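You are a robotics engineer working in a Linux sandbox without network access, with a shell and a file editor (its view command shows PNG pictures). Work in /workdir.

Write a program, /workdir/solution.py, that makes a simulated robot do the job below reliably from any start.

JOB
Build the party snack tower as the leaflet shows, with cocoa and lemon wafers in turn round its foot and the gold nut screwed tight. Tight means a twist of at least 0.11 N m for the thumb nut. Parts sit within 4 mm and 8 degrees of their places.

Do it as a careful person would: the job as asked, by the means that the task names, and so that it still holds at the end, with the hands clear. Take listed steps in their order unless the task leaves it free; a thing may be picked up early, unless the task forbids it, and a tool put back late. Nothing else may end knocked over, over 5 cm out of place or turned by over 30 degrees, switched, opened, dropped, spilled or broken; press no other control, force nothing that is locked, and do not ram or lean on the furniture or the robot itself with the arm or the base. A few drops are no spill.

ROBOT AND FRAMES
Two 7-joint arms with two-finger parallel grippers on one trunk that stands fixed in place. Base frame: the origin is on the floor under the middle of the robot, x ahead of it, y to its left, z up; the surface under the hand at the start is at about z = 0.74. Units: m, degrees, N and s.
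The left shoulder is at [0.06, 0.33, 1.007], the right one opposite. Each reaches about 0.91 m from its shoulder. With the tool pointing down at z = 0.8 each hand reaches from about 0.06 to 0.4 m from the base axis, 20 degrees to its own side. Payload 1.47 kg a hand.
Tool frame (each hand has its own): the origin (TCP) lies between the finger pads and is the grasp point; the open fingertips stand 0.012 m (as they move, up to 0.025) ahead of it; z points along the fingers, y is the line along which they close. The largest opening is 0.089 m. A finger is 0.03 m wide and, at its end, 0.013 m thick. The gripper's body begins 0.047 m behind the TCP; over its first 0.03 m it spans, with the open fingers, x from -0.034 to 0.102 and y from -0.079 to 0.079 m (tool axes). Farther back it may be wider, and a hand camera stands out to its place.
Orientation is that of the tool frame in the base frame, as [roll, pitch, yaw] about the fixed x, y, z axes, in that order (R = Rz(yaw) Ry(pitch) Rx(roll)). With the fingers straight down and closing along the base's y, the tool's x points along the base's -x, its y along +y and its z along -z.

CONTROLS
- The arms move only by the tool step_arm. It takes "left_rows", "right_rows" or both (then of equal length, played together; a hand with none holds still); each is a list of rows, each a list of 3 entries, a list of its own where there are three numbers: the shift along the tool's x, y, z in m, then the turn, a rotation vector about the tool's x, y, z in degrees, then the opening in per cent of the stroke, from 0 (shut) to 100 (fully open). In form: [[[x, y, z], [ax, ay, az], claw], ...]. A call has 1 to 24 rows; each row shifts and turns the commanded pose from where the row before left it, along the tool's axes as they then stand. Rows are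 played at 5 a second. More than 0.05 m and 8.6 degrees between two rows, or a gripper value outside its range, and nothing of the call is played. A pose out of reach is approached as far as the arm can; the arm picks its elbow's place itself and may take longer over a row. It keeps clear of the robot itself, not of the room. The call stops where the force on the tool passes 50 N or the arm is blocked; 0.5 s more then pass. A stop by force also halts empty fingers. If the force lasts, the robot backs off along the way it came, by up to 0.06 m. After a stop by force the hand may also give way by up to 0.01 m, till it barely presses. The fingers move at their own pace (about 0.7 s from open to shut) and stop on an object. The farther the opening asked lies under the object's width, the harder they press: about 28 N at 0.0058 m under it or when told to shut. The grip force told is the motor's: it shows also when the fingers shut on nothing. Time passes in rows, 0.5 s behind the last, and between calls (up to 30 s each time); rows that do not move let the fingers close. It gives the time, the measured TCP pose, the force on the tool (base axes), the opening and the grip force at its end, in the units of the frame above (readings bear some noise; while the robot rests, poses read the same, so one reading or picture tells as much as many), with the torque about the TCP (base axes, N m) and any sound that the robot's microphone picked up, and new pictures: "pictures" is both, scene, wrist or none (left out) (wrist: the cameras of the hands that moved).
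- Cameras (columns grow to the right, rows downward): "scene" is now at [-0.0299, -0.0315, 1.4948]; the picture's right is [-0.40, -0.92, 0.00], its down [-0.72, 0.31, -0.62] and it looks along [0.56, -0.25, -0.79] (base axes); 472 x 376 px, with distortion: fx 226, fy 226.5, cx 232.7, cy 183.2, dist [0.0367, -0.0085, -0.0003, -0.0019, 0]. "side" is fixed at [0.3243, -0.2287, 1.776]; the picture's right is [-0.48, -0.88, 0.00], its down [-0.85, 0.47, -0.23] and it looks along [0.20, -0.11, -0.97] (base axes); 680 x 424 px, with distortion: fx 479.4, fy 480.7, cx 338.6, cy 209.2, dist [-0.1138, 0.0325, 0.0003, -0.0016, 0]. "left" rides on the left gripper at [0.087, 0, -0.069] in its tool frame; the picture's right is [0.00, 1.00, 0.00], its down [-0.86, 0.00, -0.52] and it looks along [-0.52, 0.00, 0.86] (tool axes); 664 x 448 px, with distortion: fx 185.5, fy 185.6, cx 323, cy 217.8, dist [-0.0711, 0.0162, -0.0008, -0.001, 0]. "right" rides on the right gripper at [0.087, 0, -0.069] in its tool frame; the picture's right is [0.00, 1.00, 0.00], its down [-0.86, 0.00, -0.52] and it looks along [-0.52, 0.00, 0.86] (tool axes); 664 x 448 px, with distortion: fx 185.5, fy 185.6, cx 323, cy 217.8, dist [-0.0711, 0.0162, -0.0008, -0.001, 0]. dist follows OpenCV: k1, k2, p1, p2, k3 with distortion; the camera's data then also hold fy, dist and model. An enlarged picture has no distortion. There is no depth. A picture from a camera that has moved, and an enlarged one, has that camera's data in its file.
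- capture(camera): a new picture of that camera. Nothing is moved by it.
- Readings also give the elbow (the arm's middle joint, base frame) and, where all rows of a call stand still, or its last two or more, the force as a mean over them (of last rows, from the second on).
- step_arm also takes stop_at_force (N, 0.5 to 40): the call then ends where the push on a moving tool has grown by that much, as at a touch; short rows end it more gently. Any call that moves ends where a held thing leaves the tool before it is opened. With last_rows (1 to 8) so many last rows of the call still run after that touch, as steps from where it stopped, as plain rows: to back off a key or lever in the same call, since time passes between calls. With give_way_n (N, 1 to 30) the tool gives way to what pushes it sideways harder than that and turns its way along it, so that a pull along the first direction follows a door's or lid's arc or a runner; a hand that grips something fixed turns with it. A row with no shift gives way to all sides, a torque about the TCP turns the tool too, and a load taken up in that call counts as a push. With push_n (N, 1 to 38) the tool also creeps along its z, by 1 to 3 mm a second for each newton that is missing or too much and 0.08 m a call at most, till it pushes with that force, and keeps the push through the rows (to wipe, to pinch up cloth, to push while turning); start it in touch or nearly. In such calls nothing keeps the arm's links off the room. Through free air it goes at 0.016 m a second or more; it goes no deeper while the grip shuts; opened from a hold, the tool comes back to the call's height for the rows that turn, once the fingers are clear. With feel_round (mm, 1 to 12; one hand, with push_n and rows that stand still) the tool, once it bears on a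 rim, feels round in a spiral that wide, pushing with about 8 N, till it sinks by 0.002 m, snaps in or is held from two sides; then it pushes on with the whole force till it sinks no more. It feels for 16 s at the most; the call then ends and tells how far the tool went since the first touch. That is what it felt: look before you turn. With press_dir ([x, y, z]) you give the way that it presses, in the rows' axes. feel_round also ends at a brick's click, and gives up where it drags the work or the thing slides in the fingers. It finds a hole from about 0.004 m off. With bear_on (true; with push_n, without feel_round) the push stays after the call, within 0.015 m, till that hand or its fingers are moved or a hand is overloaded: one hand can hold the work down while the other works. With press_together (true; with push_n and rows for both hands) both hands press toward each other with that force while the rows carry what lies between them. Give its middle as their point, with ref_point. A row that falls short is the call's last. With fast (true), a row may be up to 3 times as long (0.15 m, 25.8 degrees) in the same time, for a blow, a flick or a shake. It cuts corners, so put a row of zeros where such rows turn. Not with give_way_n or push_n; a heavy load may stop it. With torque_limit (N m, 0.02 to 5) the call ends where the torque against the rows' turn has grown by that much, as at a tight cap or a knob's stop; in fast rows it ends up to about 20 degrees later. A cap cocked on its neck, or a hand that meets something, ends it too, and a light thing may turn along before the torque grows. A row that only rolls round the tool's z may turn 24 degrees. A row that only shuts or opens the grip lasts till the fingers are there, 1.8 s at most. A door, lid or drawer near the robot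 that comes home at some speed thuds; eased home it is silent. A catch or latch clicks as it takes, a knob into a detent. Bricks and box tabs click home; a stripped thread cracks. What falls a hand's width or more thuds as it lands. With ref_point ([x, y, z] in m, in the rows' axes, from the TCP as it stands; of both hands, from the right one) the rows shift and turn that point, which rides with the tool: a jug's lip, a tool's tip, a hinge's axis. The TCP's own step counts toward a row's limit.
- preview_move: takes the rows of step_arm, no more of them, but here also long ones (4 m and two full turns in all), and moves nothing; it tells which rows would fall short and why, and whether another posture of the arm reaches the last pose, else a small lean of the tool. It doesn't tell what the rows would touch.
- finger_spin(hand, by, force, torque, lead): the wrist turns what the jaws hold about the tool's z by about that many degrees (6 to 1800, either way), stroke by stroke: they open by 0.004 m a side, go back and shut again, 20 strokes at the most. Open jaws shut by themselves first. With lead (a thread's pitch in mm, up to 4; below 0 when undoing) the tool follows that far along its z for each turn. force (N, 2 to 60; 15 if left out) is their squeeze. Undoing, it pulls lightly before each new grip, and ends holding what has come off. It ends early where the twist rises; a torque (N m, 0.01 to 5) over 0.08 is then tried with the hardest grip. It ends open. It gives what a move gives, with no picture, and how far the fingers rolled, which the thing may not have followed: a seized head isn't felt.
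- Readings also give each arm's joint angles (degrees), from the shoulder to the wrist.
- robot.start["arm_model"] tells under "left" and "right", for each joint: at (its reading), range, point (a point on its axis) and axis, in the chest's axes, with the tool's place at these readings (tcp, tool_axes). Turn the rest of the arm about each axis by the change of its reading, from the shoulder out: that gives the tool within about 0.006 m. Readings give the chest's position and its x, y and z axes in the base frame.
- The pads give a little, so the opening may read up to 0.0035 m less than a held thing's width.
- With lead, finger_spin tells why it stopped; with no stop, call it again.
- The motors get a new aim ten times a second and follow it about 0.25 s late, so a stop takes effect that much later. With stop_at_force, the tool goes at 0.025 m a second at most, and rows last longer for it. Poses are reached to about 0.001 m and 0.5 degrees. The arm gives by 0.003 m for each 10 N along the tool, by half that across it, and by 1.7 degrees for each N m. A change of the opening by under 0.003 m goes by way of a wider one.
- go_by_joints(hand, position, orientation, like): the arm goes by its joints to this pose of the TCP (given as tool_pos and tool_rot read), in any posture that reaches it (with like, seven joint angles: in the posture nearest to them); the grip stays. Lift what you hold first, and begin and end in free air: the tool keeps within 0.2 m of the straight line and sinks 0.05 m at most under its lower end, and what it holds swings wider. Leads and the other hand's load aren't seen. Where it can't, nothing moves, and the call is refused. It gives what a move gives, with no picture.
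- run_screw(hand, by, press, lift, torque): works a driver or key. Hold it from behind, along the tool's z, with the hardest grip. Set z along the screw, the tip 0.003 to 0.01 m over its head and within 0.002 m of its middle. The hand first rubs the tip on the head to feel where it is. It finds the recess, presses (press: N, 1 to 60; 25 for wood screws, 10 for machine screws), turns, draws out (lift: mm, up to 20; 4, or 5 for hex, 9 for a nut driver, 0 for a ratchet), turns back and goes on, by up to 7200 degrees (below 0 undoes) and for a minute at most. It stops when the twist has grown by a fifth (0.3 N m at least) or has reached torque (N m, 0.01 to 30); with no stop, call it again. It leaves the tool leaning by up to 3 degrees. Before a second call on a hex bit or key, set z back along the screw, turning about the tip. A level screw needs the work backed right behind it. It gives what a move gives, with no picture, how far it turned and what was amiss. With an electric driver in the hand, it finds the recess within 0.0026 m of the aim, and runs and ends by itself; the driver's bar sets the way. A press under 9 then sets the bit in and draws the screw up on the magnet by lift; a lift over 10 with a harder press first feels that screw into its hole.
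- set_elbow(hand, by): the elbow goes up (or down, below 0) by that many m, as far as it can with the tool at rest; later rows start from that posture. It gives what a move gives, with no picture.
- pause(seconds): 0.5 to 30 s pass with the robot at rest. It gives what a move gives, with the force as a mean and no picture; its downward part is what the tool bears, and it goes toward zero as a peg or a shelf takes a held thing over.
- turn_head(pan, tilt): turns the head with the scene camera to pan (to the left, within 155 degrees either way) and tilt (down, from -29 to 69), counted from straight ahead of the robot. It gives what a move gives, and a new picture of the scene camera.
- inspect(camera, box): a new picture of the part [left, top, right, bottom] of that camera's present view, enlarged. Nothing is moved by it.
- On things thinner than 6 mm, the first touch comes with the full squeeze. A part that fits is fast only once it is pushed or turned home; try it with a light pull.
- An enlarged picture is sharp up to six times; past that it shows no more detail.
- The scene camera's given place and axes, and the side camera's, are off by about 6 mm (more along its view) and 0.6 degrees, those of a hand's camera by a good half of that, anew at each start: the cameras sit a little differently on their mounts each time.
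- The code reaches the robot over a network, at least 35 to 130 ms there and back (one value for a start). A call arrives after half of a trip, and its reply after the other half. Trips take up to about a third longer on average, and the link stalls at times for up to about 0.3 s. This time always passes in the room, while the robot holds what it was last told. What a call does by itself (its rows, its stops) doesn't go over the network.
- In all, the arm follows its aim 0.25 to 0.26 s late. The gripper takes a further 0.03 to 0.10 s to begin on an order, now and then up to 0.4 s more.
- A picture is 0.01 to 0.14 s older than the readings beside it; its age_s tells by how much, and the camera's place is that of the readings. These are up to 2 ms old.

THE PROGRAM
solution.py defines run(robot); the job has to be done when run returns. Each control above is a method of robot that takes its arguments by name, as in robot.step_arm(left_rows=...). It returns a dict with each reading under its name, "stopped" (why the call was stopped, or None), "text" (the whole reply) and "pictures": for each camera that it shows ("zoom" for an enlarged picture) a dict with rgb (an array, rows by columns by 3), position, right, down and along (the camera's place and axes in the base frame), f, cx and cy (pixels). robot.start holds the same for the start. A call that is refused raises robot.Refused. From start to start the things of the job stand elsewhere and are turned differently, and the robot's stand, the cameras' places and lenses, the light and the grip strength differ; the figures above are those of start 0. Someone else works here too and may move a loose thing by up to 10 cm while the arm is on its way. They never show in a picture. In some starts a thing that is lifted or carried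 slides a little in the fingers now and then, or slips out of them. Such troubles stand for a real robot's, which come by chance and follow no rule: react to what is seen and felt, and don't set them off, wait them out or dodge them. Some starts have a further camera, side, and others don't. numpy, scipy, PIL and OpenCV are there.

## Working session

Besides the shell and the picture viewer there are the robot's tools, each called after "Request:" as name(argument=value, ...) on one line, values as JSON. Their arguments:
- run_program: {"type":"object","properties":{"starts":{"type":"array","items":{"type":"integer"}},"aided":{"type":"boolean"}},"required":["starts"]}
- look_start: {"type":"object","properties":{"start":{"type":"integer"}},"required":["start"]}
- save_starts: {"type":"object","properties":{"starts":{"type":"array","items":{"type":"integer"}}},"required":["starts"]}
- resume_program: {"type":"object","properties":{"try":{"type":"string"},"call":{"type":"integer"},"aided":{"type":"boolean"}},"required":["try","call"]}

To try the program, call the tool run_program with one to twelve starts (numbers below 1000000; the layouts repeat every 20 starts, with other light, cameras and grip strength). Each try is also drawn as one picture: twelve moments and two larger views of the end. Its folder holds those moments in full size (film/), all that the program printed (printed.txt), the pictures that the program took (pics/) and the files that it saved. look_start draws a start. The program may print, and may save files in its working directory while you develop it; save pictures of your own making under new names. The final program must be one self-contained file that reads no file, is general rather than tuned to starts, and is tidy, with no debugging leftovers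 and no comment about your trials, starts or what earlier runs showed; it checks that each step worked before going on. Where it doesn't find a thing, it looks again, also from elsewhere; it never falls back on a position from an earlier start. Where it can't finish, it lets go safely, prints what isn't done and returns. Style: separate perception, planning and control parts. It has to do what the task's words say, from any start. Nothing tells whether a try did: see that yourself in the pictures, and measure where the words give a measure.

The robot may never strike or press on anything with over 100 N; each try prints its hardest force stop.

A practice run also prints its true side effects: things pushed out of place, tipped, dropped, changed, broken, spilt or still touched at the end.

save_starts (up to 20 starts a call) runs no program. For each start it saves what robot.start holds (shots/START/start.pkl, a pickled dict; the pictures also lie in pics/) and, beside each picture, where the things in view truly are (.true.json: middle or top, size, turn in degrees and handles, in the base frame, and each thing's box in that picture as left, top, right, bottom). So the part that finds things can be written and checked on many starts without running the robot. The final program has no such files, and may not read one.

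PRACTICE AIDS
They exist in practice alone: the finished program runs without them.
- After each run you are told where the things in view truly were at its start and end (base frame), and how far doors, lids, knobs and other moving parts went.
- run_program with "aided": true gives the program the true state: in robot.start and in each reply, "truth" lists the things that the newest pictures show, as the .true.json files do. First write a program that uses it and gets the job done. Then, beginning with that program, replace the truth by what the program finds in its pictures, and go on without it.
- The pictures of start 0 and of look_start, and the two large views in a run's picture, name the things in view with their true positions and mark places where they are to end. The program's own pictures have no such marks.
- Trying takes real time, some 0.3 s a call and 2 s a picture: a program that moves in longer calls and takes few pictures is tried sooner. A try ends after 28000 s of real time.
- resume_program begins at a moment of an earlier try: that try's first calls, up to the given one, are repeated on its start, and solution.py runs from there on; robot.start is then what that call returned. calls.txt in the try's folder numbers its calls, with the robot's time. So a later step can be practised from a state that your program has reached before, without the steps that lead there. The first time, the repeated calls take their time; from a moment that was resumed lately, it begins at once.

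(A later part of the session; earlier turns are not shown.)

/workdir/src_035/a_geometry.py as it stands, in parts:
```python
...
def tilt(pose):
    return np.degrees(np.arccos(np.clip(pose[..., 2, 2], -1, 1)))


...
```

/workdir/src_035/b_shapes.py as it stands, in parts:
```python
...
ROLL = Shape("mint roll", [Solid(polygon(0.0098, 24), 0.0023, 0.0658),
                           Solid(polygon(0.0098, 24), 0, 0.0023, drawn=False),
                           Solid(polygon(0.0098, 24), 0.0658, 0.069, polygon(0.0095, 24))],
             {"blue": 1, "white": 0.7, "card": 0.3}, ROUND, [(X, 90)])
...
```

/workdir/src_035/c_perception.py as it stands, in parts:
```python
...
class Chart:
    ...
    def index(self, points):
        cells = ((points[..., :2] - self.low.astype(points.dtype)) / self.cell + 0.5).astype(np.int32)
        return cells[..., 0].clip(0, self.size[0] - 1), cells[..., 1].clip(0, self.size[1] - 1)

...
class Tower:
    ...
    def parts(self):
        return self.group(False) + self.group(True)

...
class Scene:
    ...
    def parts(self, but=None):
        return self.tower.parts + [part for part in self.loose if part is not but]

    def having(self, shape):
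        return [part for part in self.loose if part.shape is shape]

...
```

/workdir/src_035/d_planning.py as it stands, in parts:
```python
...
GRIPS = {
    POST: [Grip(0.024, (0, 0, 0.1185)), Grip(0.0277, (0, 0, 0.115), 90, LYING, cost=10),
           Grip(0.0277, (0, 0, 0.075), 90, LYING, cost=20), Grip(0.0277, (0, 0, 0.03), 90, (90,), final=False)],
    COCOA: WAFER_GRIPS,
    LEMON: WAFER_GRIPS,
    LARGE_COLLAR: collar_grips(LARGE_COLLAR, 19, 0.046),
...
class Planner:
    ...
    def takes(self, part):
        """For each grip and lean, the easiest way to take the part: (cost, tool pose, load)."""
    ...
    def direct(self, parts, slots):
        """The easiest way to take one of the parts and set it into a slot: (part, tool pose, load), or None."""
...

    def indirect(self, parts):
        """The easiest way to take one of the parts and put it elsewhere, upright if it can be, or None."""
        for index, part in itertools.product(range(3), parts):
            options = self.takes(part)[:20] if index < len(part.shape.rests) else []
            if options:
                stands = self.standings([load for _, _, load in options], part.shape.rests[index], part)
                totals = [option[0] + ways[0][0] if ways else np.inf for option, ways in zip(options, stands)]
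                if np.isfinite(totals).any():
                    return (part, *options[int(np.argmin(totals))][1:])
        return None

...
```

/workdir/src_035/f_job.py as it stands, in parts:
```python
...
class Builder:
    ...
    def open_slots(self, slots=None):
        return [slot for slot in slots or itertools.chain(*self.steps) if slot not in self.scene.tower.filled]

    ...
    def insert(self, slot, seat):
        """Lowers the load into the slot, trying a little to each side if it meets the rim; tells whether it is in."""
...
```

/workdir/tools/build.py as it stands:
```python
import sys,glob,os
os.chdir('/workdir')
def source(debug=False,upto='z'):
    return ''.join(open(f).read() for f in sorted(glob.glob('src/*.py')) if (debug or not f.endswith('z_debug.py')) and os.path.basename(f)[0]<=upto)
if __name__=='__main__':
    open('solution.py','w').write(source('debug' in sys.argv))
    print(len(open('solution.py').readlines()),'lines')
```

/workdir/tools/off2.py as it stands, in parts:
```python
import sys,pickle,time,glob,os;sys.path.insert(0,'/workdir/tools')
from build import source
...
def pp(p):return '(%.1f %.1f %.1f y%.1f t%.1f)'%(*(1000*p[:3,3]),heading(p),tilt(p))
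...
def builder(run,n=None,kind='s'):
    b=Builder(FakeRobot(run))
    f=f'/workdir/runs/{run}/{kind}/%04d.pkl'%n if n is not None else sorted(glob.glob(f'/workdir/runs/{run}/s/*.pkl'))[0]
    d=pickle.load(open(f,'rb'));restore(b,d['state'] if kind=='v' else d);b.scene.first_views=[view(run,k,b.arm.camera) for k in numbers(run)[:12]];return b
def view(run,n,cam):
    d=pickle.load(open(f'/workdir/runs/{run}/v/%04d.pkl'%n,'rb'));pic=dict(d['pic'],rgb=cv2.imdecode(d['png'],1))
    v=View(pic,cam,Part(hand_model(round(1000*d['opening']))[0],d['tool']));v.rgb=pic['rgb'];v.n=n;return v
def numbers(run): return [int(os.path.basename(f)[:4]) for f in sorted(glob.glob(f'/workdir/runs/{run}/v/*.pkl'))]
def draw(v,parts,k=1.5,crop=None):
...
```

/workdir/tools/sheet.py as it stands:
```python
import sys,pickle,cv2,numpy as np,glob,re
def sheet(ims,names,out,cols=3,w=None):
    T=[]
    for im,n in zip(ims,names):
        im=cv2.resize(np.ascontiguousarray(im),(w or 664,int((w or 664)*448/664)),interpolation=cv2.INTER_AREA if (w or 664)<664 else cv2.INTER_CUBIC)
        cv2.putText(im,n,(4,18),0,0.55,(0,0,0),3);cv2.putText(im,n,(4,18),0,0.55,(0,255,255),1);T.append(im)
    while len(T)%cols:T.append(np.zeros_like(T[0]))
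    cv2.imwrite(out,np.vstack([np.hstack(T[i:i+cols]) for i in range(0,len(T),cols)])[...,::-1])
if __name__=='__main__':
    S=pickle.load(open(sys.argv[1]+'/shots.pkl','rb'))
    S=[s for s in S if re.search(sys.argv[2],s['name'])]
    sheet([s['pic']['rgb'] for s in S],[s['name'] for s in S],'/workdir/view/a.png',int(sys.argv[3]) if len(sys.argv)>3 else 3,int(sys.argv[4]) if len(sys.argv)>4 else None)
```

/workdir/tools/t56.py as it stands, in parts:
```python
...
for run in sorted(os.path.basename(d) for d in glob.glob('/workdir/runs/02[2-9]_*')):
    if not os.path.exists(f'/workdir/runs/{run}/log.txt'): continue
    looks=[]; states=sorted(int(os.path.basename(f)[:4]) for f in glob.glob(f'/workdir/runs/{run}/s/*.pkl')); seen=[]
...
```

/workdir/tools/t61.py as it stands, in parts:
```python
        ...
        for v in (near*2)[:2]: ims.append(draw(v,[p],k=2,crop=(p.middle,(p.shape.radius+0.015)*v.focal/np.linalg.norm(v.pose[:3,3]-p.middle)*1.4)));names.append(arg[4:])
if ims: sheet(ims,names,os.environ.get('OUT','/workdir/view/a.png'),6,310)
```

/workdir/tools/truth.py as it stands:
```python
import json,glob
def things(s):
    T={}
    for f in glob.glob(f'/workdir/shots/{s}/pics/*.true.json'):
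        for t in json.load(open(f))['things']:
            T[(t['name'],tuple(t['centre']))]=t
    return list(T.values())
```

Request:
run_program(starts=[72,73,74,75,76,77,78,79,80,81,82,83])

```text
start 72: the program ran to its end; ended at 1177 s after 575 calls; force stops 0; side effects: none; picture: runs/035_start72/film.png
truly, at the start (base frame, m): tower base middle [0.445, -0.145, 0.757], turned -90.0 degrees; six-sided post middle [0.64, -0.385, 0.831], turned -90.0 degrees; cocoa wafer middle [0.36, -0.415, 0.786], turned -108.0 degrees; lemon wafer middle [0.491, -0.298, 0.786], turned 147.0 degrees; cocoa wafer middle [0.571, -0.54, 0.786], turned -74.0 degrees; lemon wafer middle [0.455, -0.447, 0.786], turned -67.0 degrees; cocoa wafer middle [0.368, -0.495, 0.786], turned 74.0 degrees; lemon wafer middle [0.746, -0.461, 0.786], turned 134.0 degrees; upper tier middle [0.612, -0.288, 0.753], turned -89.0 degrees; mint roll middle [0.531, -0.384, 0.775], turned -78.0 degrees; mint roll middle [0.615, -0.53, 0.775], turned 140.0 degrees; mint roll middle [0.441, -0.262, 0.775], turned -97.0 degrees; mint roll middle [0.419, -0.368, 0.775], turned 148.0 degrees; mint roll middle [0.418, -0.313, 0.775], turned 37.0 degrees; mint roll middle [0.538, -0.429, 0.775], turned -12.0 degrees; large gold collar middle [0.435, 0.056, 0.757], turned -85.0 degrees
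truly, at the end (base frame, m): tower base middle [0.444, -0.144, 0.757], turned -90.0 degrees; six-sided post middle [0.444, -0.144, 0.838], turned -30.0 degrees; cocoa wafer middle [0.471, -0.098, 0.798], turned 150.0 degrees; lemon wafer middle [0.416, -0.191, 0.798], turned 150.0 degrees; cocoa wafer middle [0.39, -0.144, 0.798], turned -91.0 degrees; lemon wafer middle [0.417, -0.098, 0.798], turned 30.0 degrees; cocoa wafer middle [0.471, -0.192, 0.798], turned -150.0 degrees; lemon wafer middle [0.498, -0.144, 0.798], turned -90.0 degrees; upper tier middle [0.444, -0.144, 0.9], turned -151.0 degrees; mint roll middle [0.422, -0.18, 0.927], turned 145.0 degrees; mint roll middle [0.464, -0.18, 0.927], turned -101.0 degrees; mint roll middle [0.465, -0.108, 0.927], turned -95.0 degrees; mint roll middle [0.423, -0.108, 0.927], turned 43.0 degrees; mint roll middle [0.485, -0.144, 0.927], turned -39.0 degrees; mint roll middle [0.402, -0.144, 0.927], turned -117.0 degrees; large gold collar middle [0.443, -0.145, 0.769], turned 153.0 degrees
The tower is built and its nut is tight.

start 73: the program ran to its end; ended at 1317 s after 624 calls; force stops 0; side effects: none; picture: runs/035_start73/film.png
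truly, at the start (base frame, m): tower base middle [0.329, -0.146, 0.757], turned -87.0 degrees; six-sided post middle [0.54, -0.385, 0.831], turned -90.0 degrees; cocoa wafer middle [0.456, -0.47, 0.786], turned 157.0 degrees; lemon wafer middle [0.634, -0.465, 0.786], turned -67.0 degrees; cocoa wafer middle [0.251, -0.29, 0.786], turned 5.0 degrees; lemon wafer middle [0.388, -0.277, 0.786], turned -82.0 degrees; cocoa wafer middle [0.308, -0.295, 0.786], turned 79.0 degrees; lemon wafer middle [0.3, -0.403, 0.786], turned -96.0 degrees; upper tier middle [0.5, -0.258, 0.753], turned -88.0 degrees; mint roll middle [0.442, -0.383, 0.775], turned -175.0 degrees; mint roll middle [0.585, -0.393, 0.775], turned -37.0 degrees; mint roll middle [0.391, -0.405, 0.775], turned 119.0 degrees; mint roll middle [0.479, -0.563, 0.775], turned 10.0 degrees; mint roll middle [0.344, -0.384, 0.775], turned 94.0 degrees; mint roll middle [0.245, -0.414, 0.775], turned 112.0 degrees; large gold collar middle [0.304, 0.074, 0.757], turned -4.0 degrees
truly, at the end (base frame, m): tower base middle [0.329, -0.145, 0.757], turned -87.0 degrees; six-sided post middle [0.329, -0.146, 0.838], turned -27.0 degrees; cocoa wafer middle [0.354, -0.098, 0.798], turned -27.0 degrees; lemon wafer middle [0.383, -0.142, 0.798], turned 93.0 degrees; cocoa wafer middle [0.275, -0.149, 0.798], turned -87.0 degrees; lemon wafer middle [0.299, -0.1, 0.798], turned 33.0 degrees; cocoa wafer middle [0.358, -0.191, 0.798], turned 33.0 degrees; lemon wafer middle [0.304, -0.194, 0.798], turned 152.0 degrees; upper tier middle [0.329, -0.146, 0.9], turned -87.0 degrees; mint roll middle [0.37, -0.144, 0.927], turned -24.0 degrees; mint roll middle [0.351, -0.181, 0.927], turned -129.0 degrees; mint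 roll middle [0.287, -0.148, 0.927], turned 121.0 degrees; mint roll middle [0.349, -0.108, 0.927], turned -106.0 degrees; mint roll middle [0.307, -0.11, 0.927], turned -98.0 degrees; mint roll middle [0.31, -0.183, 0.927], turned 26.0 degrees; large gold collar middle [0.328, -0.146, 0.769], turned -124.0 degrees
Mishap: the upper tier was not between the fingers.
Mishap: the mint roll has slipped out of the fingers.
Mishap: the arm stopped on its way: stopped (right hand): the held thing left the tool; the commanded pose is now the measured one.
The tower is built and its nut is tight.

start 74: the program ran to its end; ended at 1230 s after 607 calls; force stops 0; side effects: none; picture: runs/035_start74/film.png
truly, at the start (base frame, m): tower base middle [0.395, -0.145, 0.757], turned -90.0 degrees; six-sided post middle [0.59, -0.385, 0.831], turned -90.0 degrees; cocoa wafer middle [0.365, -0.273, 0.786], turned -24.0 degrees; lemon wafer middle [0.418, -0.346, 0.786], turned 33.0 degrees; cocoa wafer middle [0.274, -0.172, 0.786], turned 95.0 degrees; lemon wafer middle [0.513, -0.559, 0.786], turned -74.0 degrees; cocoa wafer middle [0.452, -0.419, 0.786], turned -121.0 degrees; lemon wafer middle [0.444, -0.496, 0.786], turned -121.0 degrees; upper tier middle [0.578, -0.235, 0.753], turned -94.0 degrees; mint roll middle [0.466, -0.269, 0.775], turned -65.0 degrees; mint roll middle [0.271, -0.014, 0.775], turned -165.0 degrees; mint roll middle [0.543, -0.363, 0.775], turned 147.0 degrees; mint roll middle [0.369, -0.36, 0.775], turned 95.0 degrees; mint roll middle [0.517, -0.426, 0.775], turned -59.0 degrees; mint roll middle [0.587, -0.52, 0.775], turned -35.0 degrees; large gold collar middle [0.388, 0.047, 0.757], turned -98.0 degrees
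truly, at the end (base frame, m): tower base middle [0.393, -0.146, 0.757], turned -90.0 degrees; six-sided post middle [0.394, -0.146, 0.838], turned 30.0 degrees; cocoa wafer middle [0.366, -0.193, 0.798], turned 150.0 degrees; lemon wafer middle [0.34, -0.146, 0.798], turned -90.0 degrees; cocoa wafer middle [0.448, -0.146, 0.798], turned 90.0 degrees; lemon wafer middle [0.421, -0.098, 0.798], turned -30.0 degrees; cocoa wafer middle [0.366, -0.1, 0.798], turned -150.0 degrees; lemon wafer middle [0.42, -0.193, 0.798], turned -150.0 degrees; upper tier middle [0.393, -0.146, 0.9], turned -30.0 degrees; mint roll middle [0.351, -0.145, 0.927], turned -147.0 degrees; mint roll middle [0.435, -0.147, 0.927], turned 151.0 degrees; mint roll middle [0.415, -0.111, 0.927], turned -31.0 degrees; mint roll middle [0.415, -0.182, 0.927], turned 174.0 degrees; mint roll middle [0.373, -0.109, 0.927], turned 28.0 degrees; mint roll middle [0.372, -0.183, 0.927], turned 126.0 degrees; large gold collar middle [0.393, -0.146, 0.769], turned -11.0 degrees
Mishap: the mint roll has slipped out of the fingers.
Mishap: the mint roll has slipped out of the fingers.
The tower is built and its nut is tight.

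start 75: the program ran to its end; ended at 1227 s after 589 calls; force stops 0; side effects: none; picture: runs/035_start75/film.png
truly, at the start (base frame, m): tower base middle [0.329, -0.15, 0.757], turned -176.0 degrees; six-sided post middle [0.54, -0.385, 0.831], turned -90.0 degrees; cocoa wafer middle [0.462, -0.472, 0.786], turned -96.0 degrees; lemon wafer middle [0.295, -0.395, 0.786], turned 18.0 degrees; cocoa wafer middle [0.385, -0.384, 0.786], turned 21.0 degrees; lemon wafer middle [0.425, -0.534, 0.786], turned 107.0 degrees; cocoa wafer middle [0.268, -0.518, 0.786], turned -141.0 degrees; lemon wafer middle [0.27, -0.28, 0.786], turned 160.0 degrees; upper tier middle [0.535, -0.255, 0.753], turned -90.0 degrees; mint roll middle [0.36, -0.452, 0.775], turned -21.0 degrees; mint roll middle [0.484, -0.607, 0.775], turned -47.0 degrees; mint roll middle [0.393, -0.331, 0.775], turned -20.0 degrees; mint roll middle [0.577, -0.355, 0.775], turned 165.0 degrees; mint roll middle [0.311, -0.336, 0.775], turned -148.0 degrees; mint roll middle [0.495, -0.146, 0.775], turned 126.0 degrees; large gold collar middle [0.309, 0.06, 0.757], turned -63.0 degrees
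truly, at the end (base frame, m): tower base middle [0.327, -0.149, 0.757], turned -176.0 degrees; six-sided post middle [0.327, -0.149, 0.838], turned 4.0 degrees; cocoa wafer middle [0.376, -0.174, 0.798], turned 64.0 degrees; lemon wafer middle [0.332, -0.204, 0.798], turned 4.0 degrees; cocoa wafer middle [0.323, -0.095, 0.798], turned -176.0 degrees; lemon wafer middle [0.372, -0.118, 0.798], turned -56.0 degrees; cocoa wafer middle [0.282, -0.179, 0.798], turned -56.0 degrees; lemon wafer middle [0.279, -0.125, 0.798], turned -116.0 degrees; upper tier middle [0.327, -0.149, 0.9], turned 124.0 degrees; mint roll middle [0.329, -0.192, 0.927], turned -164.0 degrees; mint roll middle [0.362, -0.125, 0.927], turned 18.0 degrees; mint roll middle [0.323, -0.107, 0.927], turned -136.0 degrees; mint roll middle [0.29, -0.131, 0.927], turned -67.0 degrees; mint roll middle [0.365, -0.167, 0.927], turned -22.0 degrees; mint roll middle [0.293, -0.173, 0.927], turned 135.0 degrees; large gold collar middle [0.327, -0.15, 0.769], turned -1.0 degrees
The tower is built and its nut is tight.

start 76: the program ran to its end; ended at 4328 s after 1820 calls; force stops 0; side effects: none; picture: runs/035_start76/film.png
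truly, at the start (base frame, m): tower base middle [0.34, -0.163, 0.757], turned -93.0 degrees; six-sided post middle [0.54, -0.385, 0.831], turned -90.0 degrees; cocoa wafer middle [0.304, -0.508, 0.786], turned -9.0 degrees; lemon wafer middle [0.407, -0.495, 0.786], turned 115.0 degrees; cocoa wafer middle [0.384, -0.358, 0.786], turned 83.0 degrees; lemon wafer middle [0.237, -0.325, 0.786], turned 92.0 degrees; cocoa wafer middle [0.273, -0.452, 0.786], turned -142.0 degrees; lemon wafer middle [0.396, -0.415, 0.786], turned -97.0 degrees; upper tier middle [0.533, -0.248, 0.753], turned -85.0 degrees; mint roll middle [0.466, -0.584, 0.775], turned -78.0 degrees; mint roll middle [0.463, -0.432, 0.775], turned -93.0 degrees; mint roll middle [0.302, -0.339, 0.775], turned -171.0 degrees; mint roll middle [0.533, -0.513, 0.775], turned 93.0 degrees; mint roll middle [0.648, -0.449, 0.775], turned -89.0 degrees; mint roll middle [0.478, -0.055, 0.775], turned -34.0 degrees; large gold collar middle [0.334, 0.046, 0.757], turned -91.0 degrees
truly, at the end (base frame, m): tower base middle [0.338, -0.163, 0.757], turned -93.0 degrees; six-sided post middle [0.338, -0.163, 0.838], turned 88.0 degrees; cocoa wafer middle [0.313, -0.115, 0.798], turned -154.0 degrees; lemon wafer middle [0.362, -0.212, 0.798], turned -153.0 degrees; cocoa wafer middle [0.308, -0.208, 0.798], turned 147.0 degrees; lemon wafer middle [0.369, -0.118, 0.798], turned 147.0 degrees; cocoa wafer middle [0.393, -0.167, 0.798], turned -93.0 degrees; lemon wafer middle [0.285, -0.159, 0.798], turned -93.0 degrees; upper tier middle [0.338, -0.164, 0.9], turned -32.0 degrees; mint roll middle [0.36, -0.127, 0.927], turned 160.0 degrees; mint roll middle [0.437, -0.324, 0.75], turned 49.0 degrees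; mint roll middle [0.358, -0.2, 0.927], turned -114.0 degrees; mint roll middle [0.297, -0.163, 0.927], turned -178.0 degrees; mint roll middle [0.38, -0.164, 0.927], turned 14.0 degrees; mint roll middle [0.316, -0.199, 0.927], turned -7.0 degrees; large gold collar middle [0.338, -0.163, 0.769], turned -9.0 degrees
Mishap: the mint roll has slipped out of the fingers.
Giving up the step with the mint roll does not come off
Not done: 1 x mint roll not in place, 1 x small collar not in place, 1 x star not in place.

start 77: the program ran to its end; ended at 1128 s after 558 calls; force stops 0; side effects: none; picture: runs/035_start77/film.png
truly, at the start (base frame, m): tower base middle [0.389, -0.232, 0.757], turned -89.0 degrees; six-sided post middle [0.59, -0.435, 0.831], turned -90.0 degrees; cocoa wafer middle [0.484, -0.438, 0.786], turned -170.0 degrees; lemon wafer middle [0.621, -0.134, 0.786], turned 44.0 degrees; cocoa wafer middle [0.38, -0.454, 0.786], turned -110.0 degrees; lemon wafer middle [0.384, -0.398, 0.786], turned -162.0 degrees; cocoa wafer middle [0.597, -0.66, 0.786], turned 121.0 degrees; lemon wafer middle [0.509, -0.597, 0.786], turned -173.0 degrees; upper tier middle [0.585, -0.305, 0.753], turned -90.0 degrees; mint roll middle [0.289, -0.419, 0.775], turned 59.0 degrees; mint roll middle [0.393, -0.35, 0.775], turned 68.0 degrees; mint roll middle [0.315, -0.467, 0.775], turned -137.0 degrees; mint roll middle [0.316, -0.532, 0.775], turned 48.0 degrees; mint roll middle [0.593, -0.201, 0.775], turned 129.0 degrees; mint roll middle [0.473, -0.387, 0.775], turned 155.0 degrees; large gold collar middle [0.381, 0.024, 0.757], turned -90.0 degrees
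truly, at the end (base frame, m): tower base middle [0.388, -0.231, 0.757], turned -89.0 degrees; six-sided post middle [0.388, -0.231, 0.838], turned -29.0 degrees; cocoa wafer middle [0.416, -0.278, 0.798], turned 31.0 degrees; lemon wafer middle [0.442, -0.23, 0.798], turned -89.0 degrees; cocoa wafer middle [0.333, -0.231, 0.798], turned -89.0 degrees; lemon wafer middle [0.362, -0.278, 0.798], turned -29.0 degrees; cocoa wafer middle [0.414, -0.183, 0.798], turned -29.0 degrees; lemon wafer middle [0.36, -0.184, 0.798], turned 31.0 degrees; upper tier middle [0.388, -0.231, 0.9], turned -149.0 degrees; mint roll middle [0.367, -0.268, 0.927], turned 119.0 degrees; mint roll middle [0.367, -0.194, 0.927], turned -68.0 degrees; mint roll middle [0.43, -0.231, 0.927], turned 116.0 degrees; mint roll middle [0.409, -0.267, 0.927], turned 141.0 degrees; mint roll middle [0.408, -0.194, 0.927], turned 161.0 degrees; mint roll middle [0.346, -0.231, 0.927], turned 125.0 degrees; large gold collar middle [0.388, -0.231, 0.769], turned 147.0 degrees
The tower is built and its nut is tight.

start 78: the program ran to its end; ended at 1172 s after 599 calls; force stops 0; side effects: none; picture: runs/035_start78/film.png
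truly, at the start (base frame, m): tower base middle [0.41, -0.215, 0.757], turned -98.0 degrees; six-sided post middle [0.59, -0.435, 0.831], turned -90.0 degrees; cocoa wafer middle [0.416, -0.458, 0.786], turned 78.0 degrees; lemon wafer middle [0.399, -0.37, 0.786], turned 89.0 degrees; cocoa wafer middle [0.468, -0.526, 0.786], turned -124.0 degrees; lemon wafer middle [0.312, -0.404, 0.786], turned -173.0 degrees; cocoa wafer middle [0.282, -0.355, 0.786], turned -103.0 degrees; lemon wafer middle [0.457, -0.591, 0.786], turned 36.0 degrees; upper tier middle [0.585, -0.305, 0.753], turned -90.0 degrees; mint roll middle [0.569, -0.118, 0.775], turned 16.0 degrees; mint roll middle [0.496, -0.428, 0.775], turned 173.0 degrees; mint roll middle [0.374, -0.493, 0.775], turned -103.0 degrees; mint roll middle [0.521, -0.59, 0.775], turned 69.0 degrees; mint roll middle [0.477, -0.355, 0.775], turned -106.0 degrees; mint roll middle [0.516, -0.533, 0.775], turned -178.0 degrees; large gold collar middle [0.392, 0.009, 0.757], turned -9.0 degrees
truly, at the end (base frame, m): tower base middle [0.409, -0.216, 0.757], turned -98.0 degrees; six-sided post middle [0.409, -0.216, 0.838], turned 81.0 degrees; cocoa wafer middle [0.463, -0.224, 0.798], turned 81.0 degrees; lemon wafer middle [0.429, -0.266, 0.798], turned 21.0 degrees; cocoa wafer middle [0.375, -0.258, 0.798], turned -38.0 degrees; lemon wafer middle [0.443, -0.173, 0.798], turned -38.0 degrees; cocoa wafer middle [0.388, -0.165, 0.798], turned 22.0 degrees; lemon wafer middle [0.356, -0.208, 0.798], turned 82.0 degrees; upper tier middle [0.409, -0.215, 0.9], turned -39.0 degrees; mint roll middle [0.395, -0.176, 0.927], turned -82.0 degrees; mint roll middle [0.45, -0.222, 0.927], turned -4.0 degrees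; mint roll middle [0.424, -0.255, 0.927], turned -165.0 degrees; mint roll middle [0.367, -0.208, 0.927], turned 0.0 degrees; mint roll middle [0.383, -0.248, 0.927], turned 50.0 degrees; mint roll middle [0.435, -0.183, 0.927], turned -172.0 degrees; large gold collar middle [0.409, -0.216, 0.769], turned 70.0 degrees
Mishap: things have been moved.
The tower is built and its nut is tight.

start 79: the program ran to its end; ended at 1278 s after 629 calls; force stops 0; side effects: none; picture: runs/035_start79/film.png
truly, at the start (base frame, m): tower base middle [0.428, -0.155, 0.757], turned -98.0 degrees; six-sided post middle [0.64, -0.385, 0.831], turned -90.0 degrees; cocoa wafer middle [0.435, -0.509, 0.786], turned -138.0 degrees; lemon wafer middle [0.623, -0.085, 0.786], turned 151.0 degrees; cocoa wafer middle [0.443, -0.345, 0.786], turned -170.0 degrees; lemon wafer middle [0.491, -0.536, 0.786], turned -93.0 degrees; cocoa wafer middle [0.463, -0.434, 0.786], turned -75.0 degrees; lemon wafer middle [0.549, -0.455, 0.786], turned -47.0 degrees; upper tier middle [0.644, -0.266, 0.753], turned -92.0 degrees; mint roll middle [0.44, -0.287, 0.775], turned -13.0 degrees; mint roll middle [0.365, -0.468, 0.775], turned -143.0 degrees; mint roll middle [0.692, -0.446, 0.775], turned -153.0 degrees; mint roll middle [0.688, -0.074, 0.775], turned -52.0 degrees; mint roll middle [0.72, -0.535, 0.775], turned 114.0 degrees; mint roll middle [0.382, -0.29, 0.775], turned -118.0 degrees; large gold collar middle [0.435, 0.051, 0.757], turned -83.0 degrees
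truly, at the end (base frame, m): tower base middle [0.426, -0.156, 0.757], turned -98.0 degrees; six-sided post middle [0.426, -0.156, 0.838], turned 22.0 degrees; cocoa wafer middle [0.48, -0.163, 0.798], turned 82.0 degrees; lemon wafer middle [0.372, -0.147, 0.798], turned -98.0 degrees; cocoa wafer middle [0.406, -0.106, 0.798], turned -158.0 degrees; lemon wafer middle [0.459, -0.112, 0.798], turned -38.0 degrees; cocoa wafer middle [0.393, -0.199, 0.798], turned 142.0 degrees; lemon wafer middle [0.447, -0.205, 0.798], turned -158.0 degrees; upper tier middle [0.426, -0.156, 0.9], turned 141.0 degrees; mint roll middle [0.4, -0.188, 0.927], turned -24.0 degrees; mint roll middle [0.385, -0.149, 0.927], turned 151.0 degrees; mint roll middle [0.442, -0.194, 0.927], turned -60.0 degrees; mint roll middle [0.452, -0.123, 0.927], turned 179.0 degrees; mint roll middle [0.412, -0.116, 0.927], turned 149.0 degrees; mint roll middle [0.468, -0.162, 0.927], turned 173.0 degrees; large gold collar middle [0.426, -0.155, 0.769], turned -155.0 degrees
Mishap: the upper tier has slipped out of the fingers.
Mishap: the arm stopped on its way: stopped (right hand): the held thing left the tool; the commanded pose is now the measured one.
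Mishap: the nut was not between the fingers.
The tower is built and its nut is tight.

start 80: the program ran to its end; ended at 1133 s after 561 calls; force stops 0; side effects: none; picture: runs/035_start80/film.png
truly, at the start (base frame, m): tower base middle [0.504, -0.238, 0.757], turned -87.0 degrees; six-sided post middle [0.69, -0.485, 0.831], turned -90.0 degrees; cocoa wafer middle [0.5, -0.391, 0.786], turned 31.0 degrees; lemon wafer middle [0.447, -0.553, 0.786], turned -171.0 degrees; cocoa wafer middle [0.477, -0.48, 0.786], turned -154.0 degrees; lemon wafer middle [0.403, -0.641, 0.786], turned -68.0 degrees; cocoa wafer middle [0.605, -0.469, 0.786], turned -10.0 degrees; lemon wafer middle [0.732, -0.522, 0.786], turned -75.0 degrees; upper tier middle [0.674, -0.372, 0.753], turned -90.0 degrees; mint roll middle [0.389, -0.589, 0.775], turned 173.0 degrees; mint roll middle [0.728, -0.183, 0.775], turned -74.0 degrees; mint roll middle [0.678, -0.257, 0.775], turned 145.0 degrees; mint roll middle [0.485, -0.623, 0.775], turned -52.0 degrees; mint roll middle [0.693, -0.619, 0.775], turned -68.0 degrees; mint roll middle [0.51, -0.528, 0.775], turned -37.0 degrees; large gold collar middle [0.479, -0.045, 0.757], turned -82.0 degrees
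truly, at the end (base frame, m): tower base middle [0.501, -0.24, 0.757], turned -87.0 degrees; six-sided post middle [0.501, -0.239, 0.838], turned 93.0 degrees; cocoa wafer middle [0.477, -0.287, 0.798], turned -27.0 degrees; lemon wafer middle [0.447, -0.242, 0.798], turned -87.0 degrees; cocoa wafer middle [0.472, -0.195, 0.798], turned -147.0 degrees; lemon wafer middle [0.53, -0.286, 0.798], turned 33.0 degrees; cocoa wafer middle [0.556, -0.237, 0.798], turned 92.0 degrees; lemon wafer middle [0.526, -0.191, 0.798], turned 153.0 degrees; upper tier middle [0.501, -0.24, 0.9], turned 92.0 degrees; mint roll middle [0.524, -0.275, 0.927], turned -153.0 degrees; mint roll middle [0.521, -0.203, 0.927], turned 138.0 degrees; mint roll middle [0.479, -0.204, 0.927], turned -93.0 degrees; mint roll middle [0.543, -0.238, 0.927], turned -81.0 degrees; mint roll middle [0.46, -0.242, 0.927], turned 22.0 degrees; mint roll middle [0.482, -0.276, 0.927], turned 25.0 degrees; large gold collar middle [0.501, -0.24, 0.769], turned -141.0 degrees
The tower is built and its nut is tight.

start 81: the program ran to its end; ended at 1201 s after 565 calls; force stops 0; side effects: none; picture: runs/035_start81/film.png
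truly, at the start (base frame, m): tower base middle [0.374, -0.204, 0.757], turned -89.0 degrees; six-sided post middle [0.59, -0.435, 0.831], turned -90.0 degrees; cocoa wafer middle [0.377, -0.472, 0.786], turned -156.0 degrees; lemon wafer middle [0.454, -0.519, 0.786], turned -26.0 degrees; cocoa wafer middle [0.334, -0.348, 0.786], turned 123.0 degrees; lemon wafer middle [0.452, -0.347, 0.786], turned 113.0 degrees; cocoa wafer middle [0.34, -0.577, 0.786], turned -33.0 degrees; lemon wafer middle [0.502, -0.425, 0.786], turned 124.0 degrees; upper tier middle [0.583, -0.243, 0.753], turned -90.0 degrees; mint roll middle [0.354, -0.402, 0.775], turned 174.0 degrees; mint roll middle [0.3, -0.418, 0.775], turned -144.0 degrees; mint roll middle [0.541, -0.489, 0.775], turned 68.0 degrees; mint roll middle [0.401, -0.406, 0.775], turned -67.0 degrees; mint roll middle [0.567, -0.636, 0.775], turned 9.0 degrees; mint roll middle [0.497, -0.369, 0.775], turned 66.0 degrees; large gold collar middle [0.359, 0.01, 0.757], turned 64.0 degrees
truly, at the end (base frame, m): tower base middle [0.372, -0.205, 0.757], turned -89.0 degrees; six-sided post middle [0.372, -0.205, 0.838], turned -29.0 degrees; cocoa wafer middle [0.344, -0.159, 0.798], turned -149.0 degrees; lemon wafer middle [0.399, -0.252, 0.798], turned -149.0 degrees; cocoa wafer middle [0.426, -0.204, 0.798], turned 91.0 degrees; lemon wafer middle [0.318, -0.206, 0.798], turned -89.0 degrees; cocoa wafer middle [0.345, -0.252, 0.798], turned -30.0 degrees; lemon wafer middle [0.399, -0.157, 0.798], turned -29.0 degrees; upper tier middle [0.372, -0.205, 0.9], turned 151.0 degrees; mint roll middle [0.352, -0.241, 0.927], turned 51.0 degrees; mint roll middle [0.393, -0.241, 0.927], turned -159.0 degrees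; mint roll middle [0.414, -0.204, 0.927], turned -123.0 degrees; mint roll middle [0.33, -0.205, 0.927], turned -65.0 degrees; mint roll middle [0.392, -0.167, 0.927], turned -110.0 degrees; mint roll middle [0.351, -0.169, 0.927], turned -52.0 degrees; large gold collar middle [0.372, -0.205, 0.769], turned 149.0 degrees
The tower is built and its nut is tight.

start 82: the program ran to its end; ended at 1268 s after 608 calls; force stops 0; side effects: none; picture: runs/035_start82/film.png
truly, at the start (base frame, m): tower base middle [0.445, -0.145, 0.757], turned -90.0 degrees; six-sided post middle [0.64, -0.385, 0.831], turned -90.0 degrees; cocoa wafer middle [0.322, -0.062, 0.786], turned -83.0 degrees; lemon wafer middle [0.589, -0.093, 0.786], turned 141.0 degrees; cocoa wafer middle [0.532, -0.547, 0.786], turned -62.0 degrees; lemon wafer middle [0.376, -0.547, 0.786], turned 78.0 degrees; cocoa wafer middle [0.537, -0.484, 0.786], turned -92.0 degrees; lemon wafer middle [0.462, -0.529, 0.786], turned 119.0 degrees; upper tier middle [0.538, -0.315, 0.753], turned -87.0 degrees; mint roll middle [0.383, -0.264, 0.775], turned -4.0 degrees; mint roll middle [0.669, -0.178, 0.775], turned -52.0 degrees; mint roll middle [0.421, -0.325, 0.775], turned 163.0 degrees; mint roll middle [0.402, -0.432, 0.775], turned -34.0 degrees; mint roll middle [0.601, -0.444, 0.775], turned -20.0 degrees; mint roll middle [0.406, -0.384, 0.775], turned 39.0 degrees; large gold collar middle [0.411, 0.071, 0.757], turned -90.0 degrees
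truly, at the end (base frame, m): tower base middle [0.443, -0.146, 0.757], turned -90.0 degrees; six-sided post middle [0.443, -0.145, 0.838], turned 90.0 degrees; cocoa wafer middle [0.416, -0.192, 0.798], turned 149.0 degrees; lemon wafer middle [0.389, -0.145, 0.798], turned -89.0 degrees; cocoa wafer middle [0.416, -0.1, 0.798], turned -150.0 degrees; lemon wafer middle [0.471, -0.192, 0.798], turned 30.0 degrees; cocoa wafer middle [0.498, -0.146, 0.798], turned 90.0 degrees; lemon wafer middle [0.471, -0.098, 0.798], turned -30.0 degrees; upper tier middle [0.443, -0.145, 0.9], turned -29.0 degrees; mint roll middle [0.421, -0.109, 0.927], turned -122.0 degrees; mint roll middle [0.465, -0.181, 0.927], turned 25.0 degrees; mint roll middle [0.485, -0.144, 0.927], turned 135.0 degrees; mint roll middle [0.401, -0.146, 0.927], turned -122.0 degrees; mint roll middle [0.463, -0.109, 0.927], turned 40.0 degrees; mint roll middle [0.423, -0.181, 0.927], turned 175.0 degrees; large gold collar middle [0.442, -0.146, 0.769], turned -30.0 degrees
Mishap: the mint roll has slipped out of the fingers.
Mishap: the mint roll has slipped out of the fingers.
The tower is built and its nut is tight.

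start 83: the program ran to its end; ended at 1124 s after 556 calls; force stops 0; side effects: none; picture: runs/035_start83/film.png
truly, at the start (base frame, m): tower base middle [0.367, -0.209, 0.757], turned 4.0 degrees; six-sided post middle [0.59, -0.385, 0.831], turned -90.0 degrees; cocoa wafer middle [0.367, -0.558, 0.786], turned 149.0 degrees; lemon wafer middle [0.545, -0.117, 0.786], turned 40.0 degrees; cocoa wafer middle [0.482, -0.409, 0.786], turned 55.0 degrees; lemon wafer middle [0.717, -0.451, 0.786], turned 1.0 degrees; cocoa wafer middle [0.295, -0.529, 0.786], turned -69.0 degrees; lemon wafer middle [0.415, -0.4, 0.786], turned -65.0 degrees; upper tier middle [0.585, -0.255, 0.753], turned -90.0 degrees; mint roll middle [0.545, -0.052, 0.775], turned 129.0 degrees; mint roll middle [0.663, -0.434, 0.775], turned 42.0 degrees; mint roll middle [0.432, -0.334, 0.775], turned -168.0 degrees; mint roll middle [0.445, -0.489, 0.775], turned -55.0 degrees; mint roll middle [0.299, -0.394, 0.775], turned -123.0 degrees; mint roll middle [0.343, -0.346, 0.775], turned 45.0 degrees; large gold collar middle [0.366, 0.05, 0.757], turned -84.0 degrees
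truly, at the end (base frame, m): tower base middle [0.365, -0.209, 0.757], turned 3.0 degrees; six-sided post middle [0.365, -0.209, 0.838], turned 63.0 degrees; cocoa wafer middle [0.413, -0.234, 0.798], turned -117.0 degrees; lemon wafer middle [0.368, -0.263, 0.798], turned -177.0 degrees; cocoa wafer middle [0.32, -0.239, 0.798], turned 123.0 degrees; lemon wafer middle [0.317, -0.185, 0.798], turned 63.0 degrees; cocoa wafer middle [0.362, -0.156, 0.798], turned -177.0 degrees; lemon wafer middle [0.41, -0.178, 0.798], turned 123.0 degrees; upper tier middle [0.365, -0.209, 0.9], turned 123.0 degrees; mint roll middle [0.33, -0.233, 0.927], turned 134.0 degrees; mint roll middle [0.328, -0.189, 0.927], turned 36.0 degrees; mint roll middle [0.362, -0.167, 0.927], turned -171.0 degrees; mint roll middle [0.403, -0.228, 0.927], turned -112.0 degrees; mint roll middle [0.367, -0.25, 0.927], turned -121.0 degrees; mint roll middle [0.4, -0.186, 0.927], turned 126.0 degrees; large gold collar middle [0.364, -0.209, 0.769], turned -174.0 degrees
The tower is built and its nut is tight.
```

```bash
cd /workdir; r=runs/035_start76; grep -E "MISHAP|FOUND|GIVEUP|END|PICK|LAY|RAKE|EXAM|INSERT|STOCK|   load" $r/log.txt | awk '/MISHAP/{f=1} f' | cut -c1-150 | head -60; ls -l --time-style=full-iso runs/035_start*/start.pkl runs/035_start*/log.txt | awk '{print $7,$9}' | sort | cut -c1-8,19-
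```

```text
MISHAP #384 the mint roll has slipped out of the fingers
EXAM mint roll not seen
EXAM mint roll not seen
EXAM mint roll True [0.2 0.1 0.1] tilt 0.2
EXAM mint roll not seen
EXAM mint roll not seen
EXAM mint roll not seen
FOUND mint roll (401.7 -252.2 749.2 y45.6 t90.0)82 5
STOCK missing [] 8s
FOUND mint roll (401.6 -252.2 749.2 y45.4 t90.0)83 8
STOCK missing [] 9s
PICK mint roll (466.2 -584.1 739.4 y-0.6 t0.0) tool (466.2 -584.1 813.5 y179.4 t180.0) w 0.02 True
   load 61 moved [-0.5 0.1 -0.3] [0.0 -0.3 0.0]
   load 77 moved [0.0 -0.3 4.3] [0.0 0.0 -0.0]
INSERT mint roll True calls 6 [-1.2 -0.2 -1.4]
EXAM mint roll True [0.9 0.4 -0.2] tilt 1.0
PICK mint roll (532.6 -512.5 739.4 y-0.8 t0.0) tool (532.6 -512.5 813.5 y-105.8 t180.0) w 0.02 True
   load 63 moved [0.0 -0.5 -0.7] [-0.1 -0.0 0.0]
   load 75 moved [0.0 0.1 -0.1] [-0.1 -0.0 0.0]
INSERT mint roll True calls 7 [-0.2 0.1 -0.4]
EXAM mint roll False [-2.0 1.3 5.1] tilt 3.9
EXAM mint roll True [-0.3 0.3 -0.1] tilt 0.1
PICK mint roll (647.2 -448.1 739.4 y0.4 t0.0) tool (647.2 -448.1 813.5 y-119.6 t180.0) w 0.02 True
   load 62 moved [-0.0 -0.3 -0.2] [-0.1 -0.0 -0.0]
   load 70 moved [0.0 0.5 -0.4] [-0.1 -0.0 -0.0]
INSERT mint roll True calls 4 [0.6 0.3 -0.4]
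EXAM mint roll True [-0.1 0.1 -0.6] tilt 0.7
PICK mint roll (302.2 -339.6 739.4 y0.1 t0.0) tool (305.6 -337.6 813.0 y30.1 t165.0) w 0.02 True
   load 61 moved [-0.2 -0.4 -0.7] [-0.0 0.0 0.0]
   load 71 moved [0.0 0.3 0.2] [-0.0 -0.0 -0.0]
INSERT mint roll True calls 6 [0.6 -0.5 -0.5]
EXAM mint roll True [-0.0 -0.2 -0.4] tilt 0.3
RAKE mint roll (425.7 -282.7 783.4 y-90.0 t180.0) [-0.0 -45.0 0.0]
RAKE mint roll (425.3 -281.8 783.4 y-90.0 t180.0) [-0.0 -45.0 0.0]
FOUND mint roll (412.1 -273.1 749.2 y45.7 t90.0)83 2
STOCK missing [] 10s
FOUND mint roll (412.0 -272.9 749.2 y45.5 t90.0)83 5
STOCK missing [] 16s
RAKE mint roll (438.8 -302.8 783.4 y-120.0 t180.0) [17.2 -41.6 0.0]
RAKE mint roll (438.4 -302.3 783.4 y-120.0 t180.0) [17.2 -41.6 0.0]
FOUND mint roll (430.1 -306.1 749.2 y45.5 t90.0)83 2
STOCK missing [] 11s
FOUND mint roll (429.8 -306.2 749.2 y45.6 t90.0)79 5
STOCK missing [] 16s
RAKE mint roll (449.2 -325.1 783.4 y-105.0 t180.0) [-31.8 31.8 0.0]
RAKE mint roll (448.7 -324.7 783.4 y-105.0 t180.0) [-31.8 31.8 0.0]
FOUND mint roll (403.8 -276.8 749.2 y45.6 t90.0)88 2
STOCK missing [] 11s
FOUND mint roll (403.5 -277.0 749.2 y45.6 t90.0)81 5
STOCK missing [] 14s
RAKE mint roll (430.2 -306.9 783.4 y-120.0 t180.0) [17.2 -41.6 0.0]
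RAKE mint roll (429.6 -306.4 783.4 y-120.0 t180.0) [17.2 -41.6 0.0]
FOUND mint roll (420.0 -309.8 749.2 y45.5 t90.0)84 2
STOCK missing [] 11s
FOUND mint roll (419.7 -309.6 749.2 y45.6 t90.0)77 5
STOCK missing [] 17s
RAKE mint roll (441.3 -327.1 783.4 y-105.0 t180.0) [-17.2 41.6 0.0]
RAKE mint roll (440.7 -326.7 783.4 y-105.0 t180.0) [-17.2 41.6 0.0]
FOUND mint roll (403.1 -274.3 749.2 y45.6 t90.0)86 2
STOCK missing [] 11s
02:58:17 runs/035_start81/start.pkl
02:58:17 runs/035_start78/start.pkl
02:58:18 runs/035_start83/start.pkl
02:58:19 runs/035_start77/start.pkl
02:58:44 runs/035_start79/start.pkl
02:58:46 runs/035_start74/start.pkl
02:58:47 runs/035_start76/start.pkl
02:58:48 runs/035_start73/start.pkl
02:59:17 runs/035_start75/start.pkl
02:59:21 runs/035_start80/start.pkl
02:59:25 runs/035_start82/start.pkl
02:59:26 runs/035_start72/start.pkl
03:27:56 runs/035_start77/log.txt
03:28:21 runs/035_start83/log.txt
03:29:13 runs/035_start80/log.txt
03:29:17 runs/035_start78/log.txt
03:29:38 runs/035_start81/log.txt
03:30:09 runs/035_start72/log.txt
03:30:39 runs/035_start75/log.txt
03:31:16 runs/035_start79/log.txt
03:31:17 runs/035_start74/log.txt
03:32:27 runs/035_start73/log.txt
03:32:28 runs/035_start82/log.txt
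04:35:34 runs/035_start76/log.txt
```

```bash
cd /workdir/tools; export OMP_NUM_THREADS=1; grep -B1 "^RAKE" ../runs/035_start76/log.txt | grep STATE | head -5
cat > /tmp/t.py <<'EOF'
import sys; sys.path.insert(0,'/workdir/tools')
from off2 import *
run='035_start76'
ns=[int(l.split()[1]) for l,m in zip(*(lambda L:(L,L[1:]))(open(f'/workdir/runs/{run}/log.txt').read().split('\n'))) if l.startswith('STATE') and m.startswith('RAKE')]
ims=[];names=[]
for n in ns[:4]:
    b=builder(run,n); s=b.scene; part=s.having(ROLL)[0]; slots=[x for x in b.open_slots() if x.shape is ROLL]
    print(n,[(p.shape.name,pp(p.pose)) for p in s.loose])
    opts=b.planner.takes(part); print('   takes',[(int(c),GRIPS[ROLL].index(l.grip),int(180-tilt(tl))) for c,tl,l in opts][:14])
    print('   direct',b.planner.direct([part],slots), 'indirect',b.planner.indirect([part]))
    v=view(run,[k for k in numbers(run) if k>n][0],b.arm.camera); ims.append(draw(v,s.parts())); names.append(str(n))
sheet(ims,names,'/workdir/view/a.png',2,800)
EOF
python3 /tmp/t.py
```

```text
STATE 523 t1054
STATE 549 t1114
STATE 574 t1182
STATE 601 t1256
STATE 627 t1331
523 [('small collar', '(500.1 73.8 739.4 y-0.4 t0.0)'), ('holder', '(539.5 -414.0 739.4 y-89.8 t0.0)'), ('star', '(539.6 -449.1 743.9 y-90.4 t0.0)'), ('mint roll', '(450.7 -300.6 749.2 y45.4 t90.0)')]
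   takes [(2, 1, 0)]
   direct None indirect None
549 [('small collar', '(500.1 73.8 739.4 y-0.4 t0.0)'), ('holder', '(539.8 -414.6 739.4 y-89.9 t0.0)'), ('star', '(540.2 -449.6 743.9 y-89.6 t0.0)'), ('mint roll', '(461.3 -321.2 749.2 y45.5 t90.0)')]
   takes [(2, 1, 0), (3, 0, 0)]
   direct None indirect None
574 [('small collar', '(500.1 73.8 739.4 y-0.4 t0.0)'), ('holder', '(539.8 -414.6 739.4 y-89.9 t0.0)'), ('star', '(540.2 -449.6 743.9 y-90.0 t0.0)'), ('mint roll', '(479.1 -354.5 749.2 y45.6 t90.0)')]
   takes [(2, 0, 0), (2, 1, 0), (3, 1, 0), (13, 0, 0)]
   direct None indirect None
601 [('small collar', '(500.7 73.7 739.4 y-0.4 t0.0)'), ('holder', '(539.9 -414.5 739.4 y-89.9 t0.0)'), ('star', '(540.2 -449.6 743.9 y-89.8 t0.0)'), ('mint roll', '(452.8 -325.2 749.2 y45.6 t90.0)')]
   takes [(2, 1, 0), (3, 0, 0)]
   direct None indirect None
```

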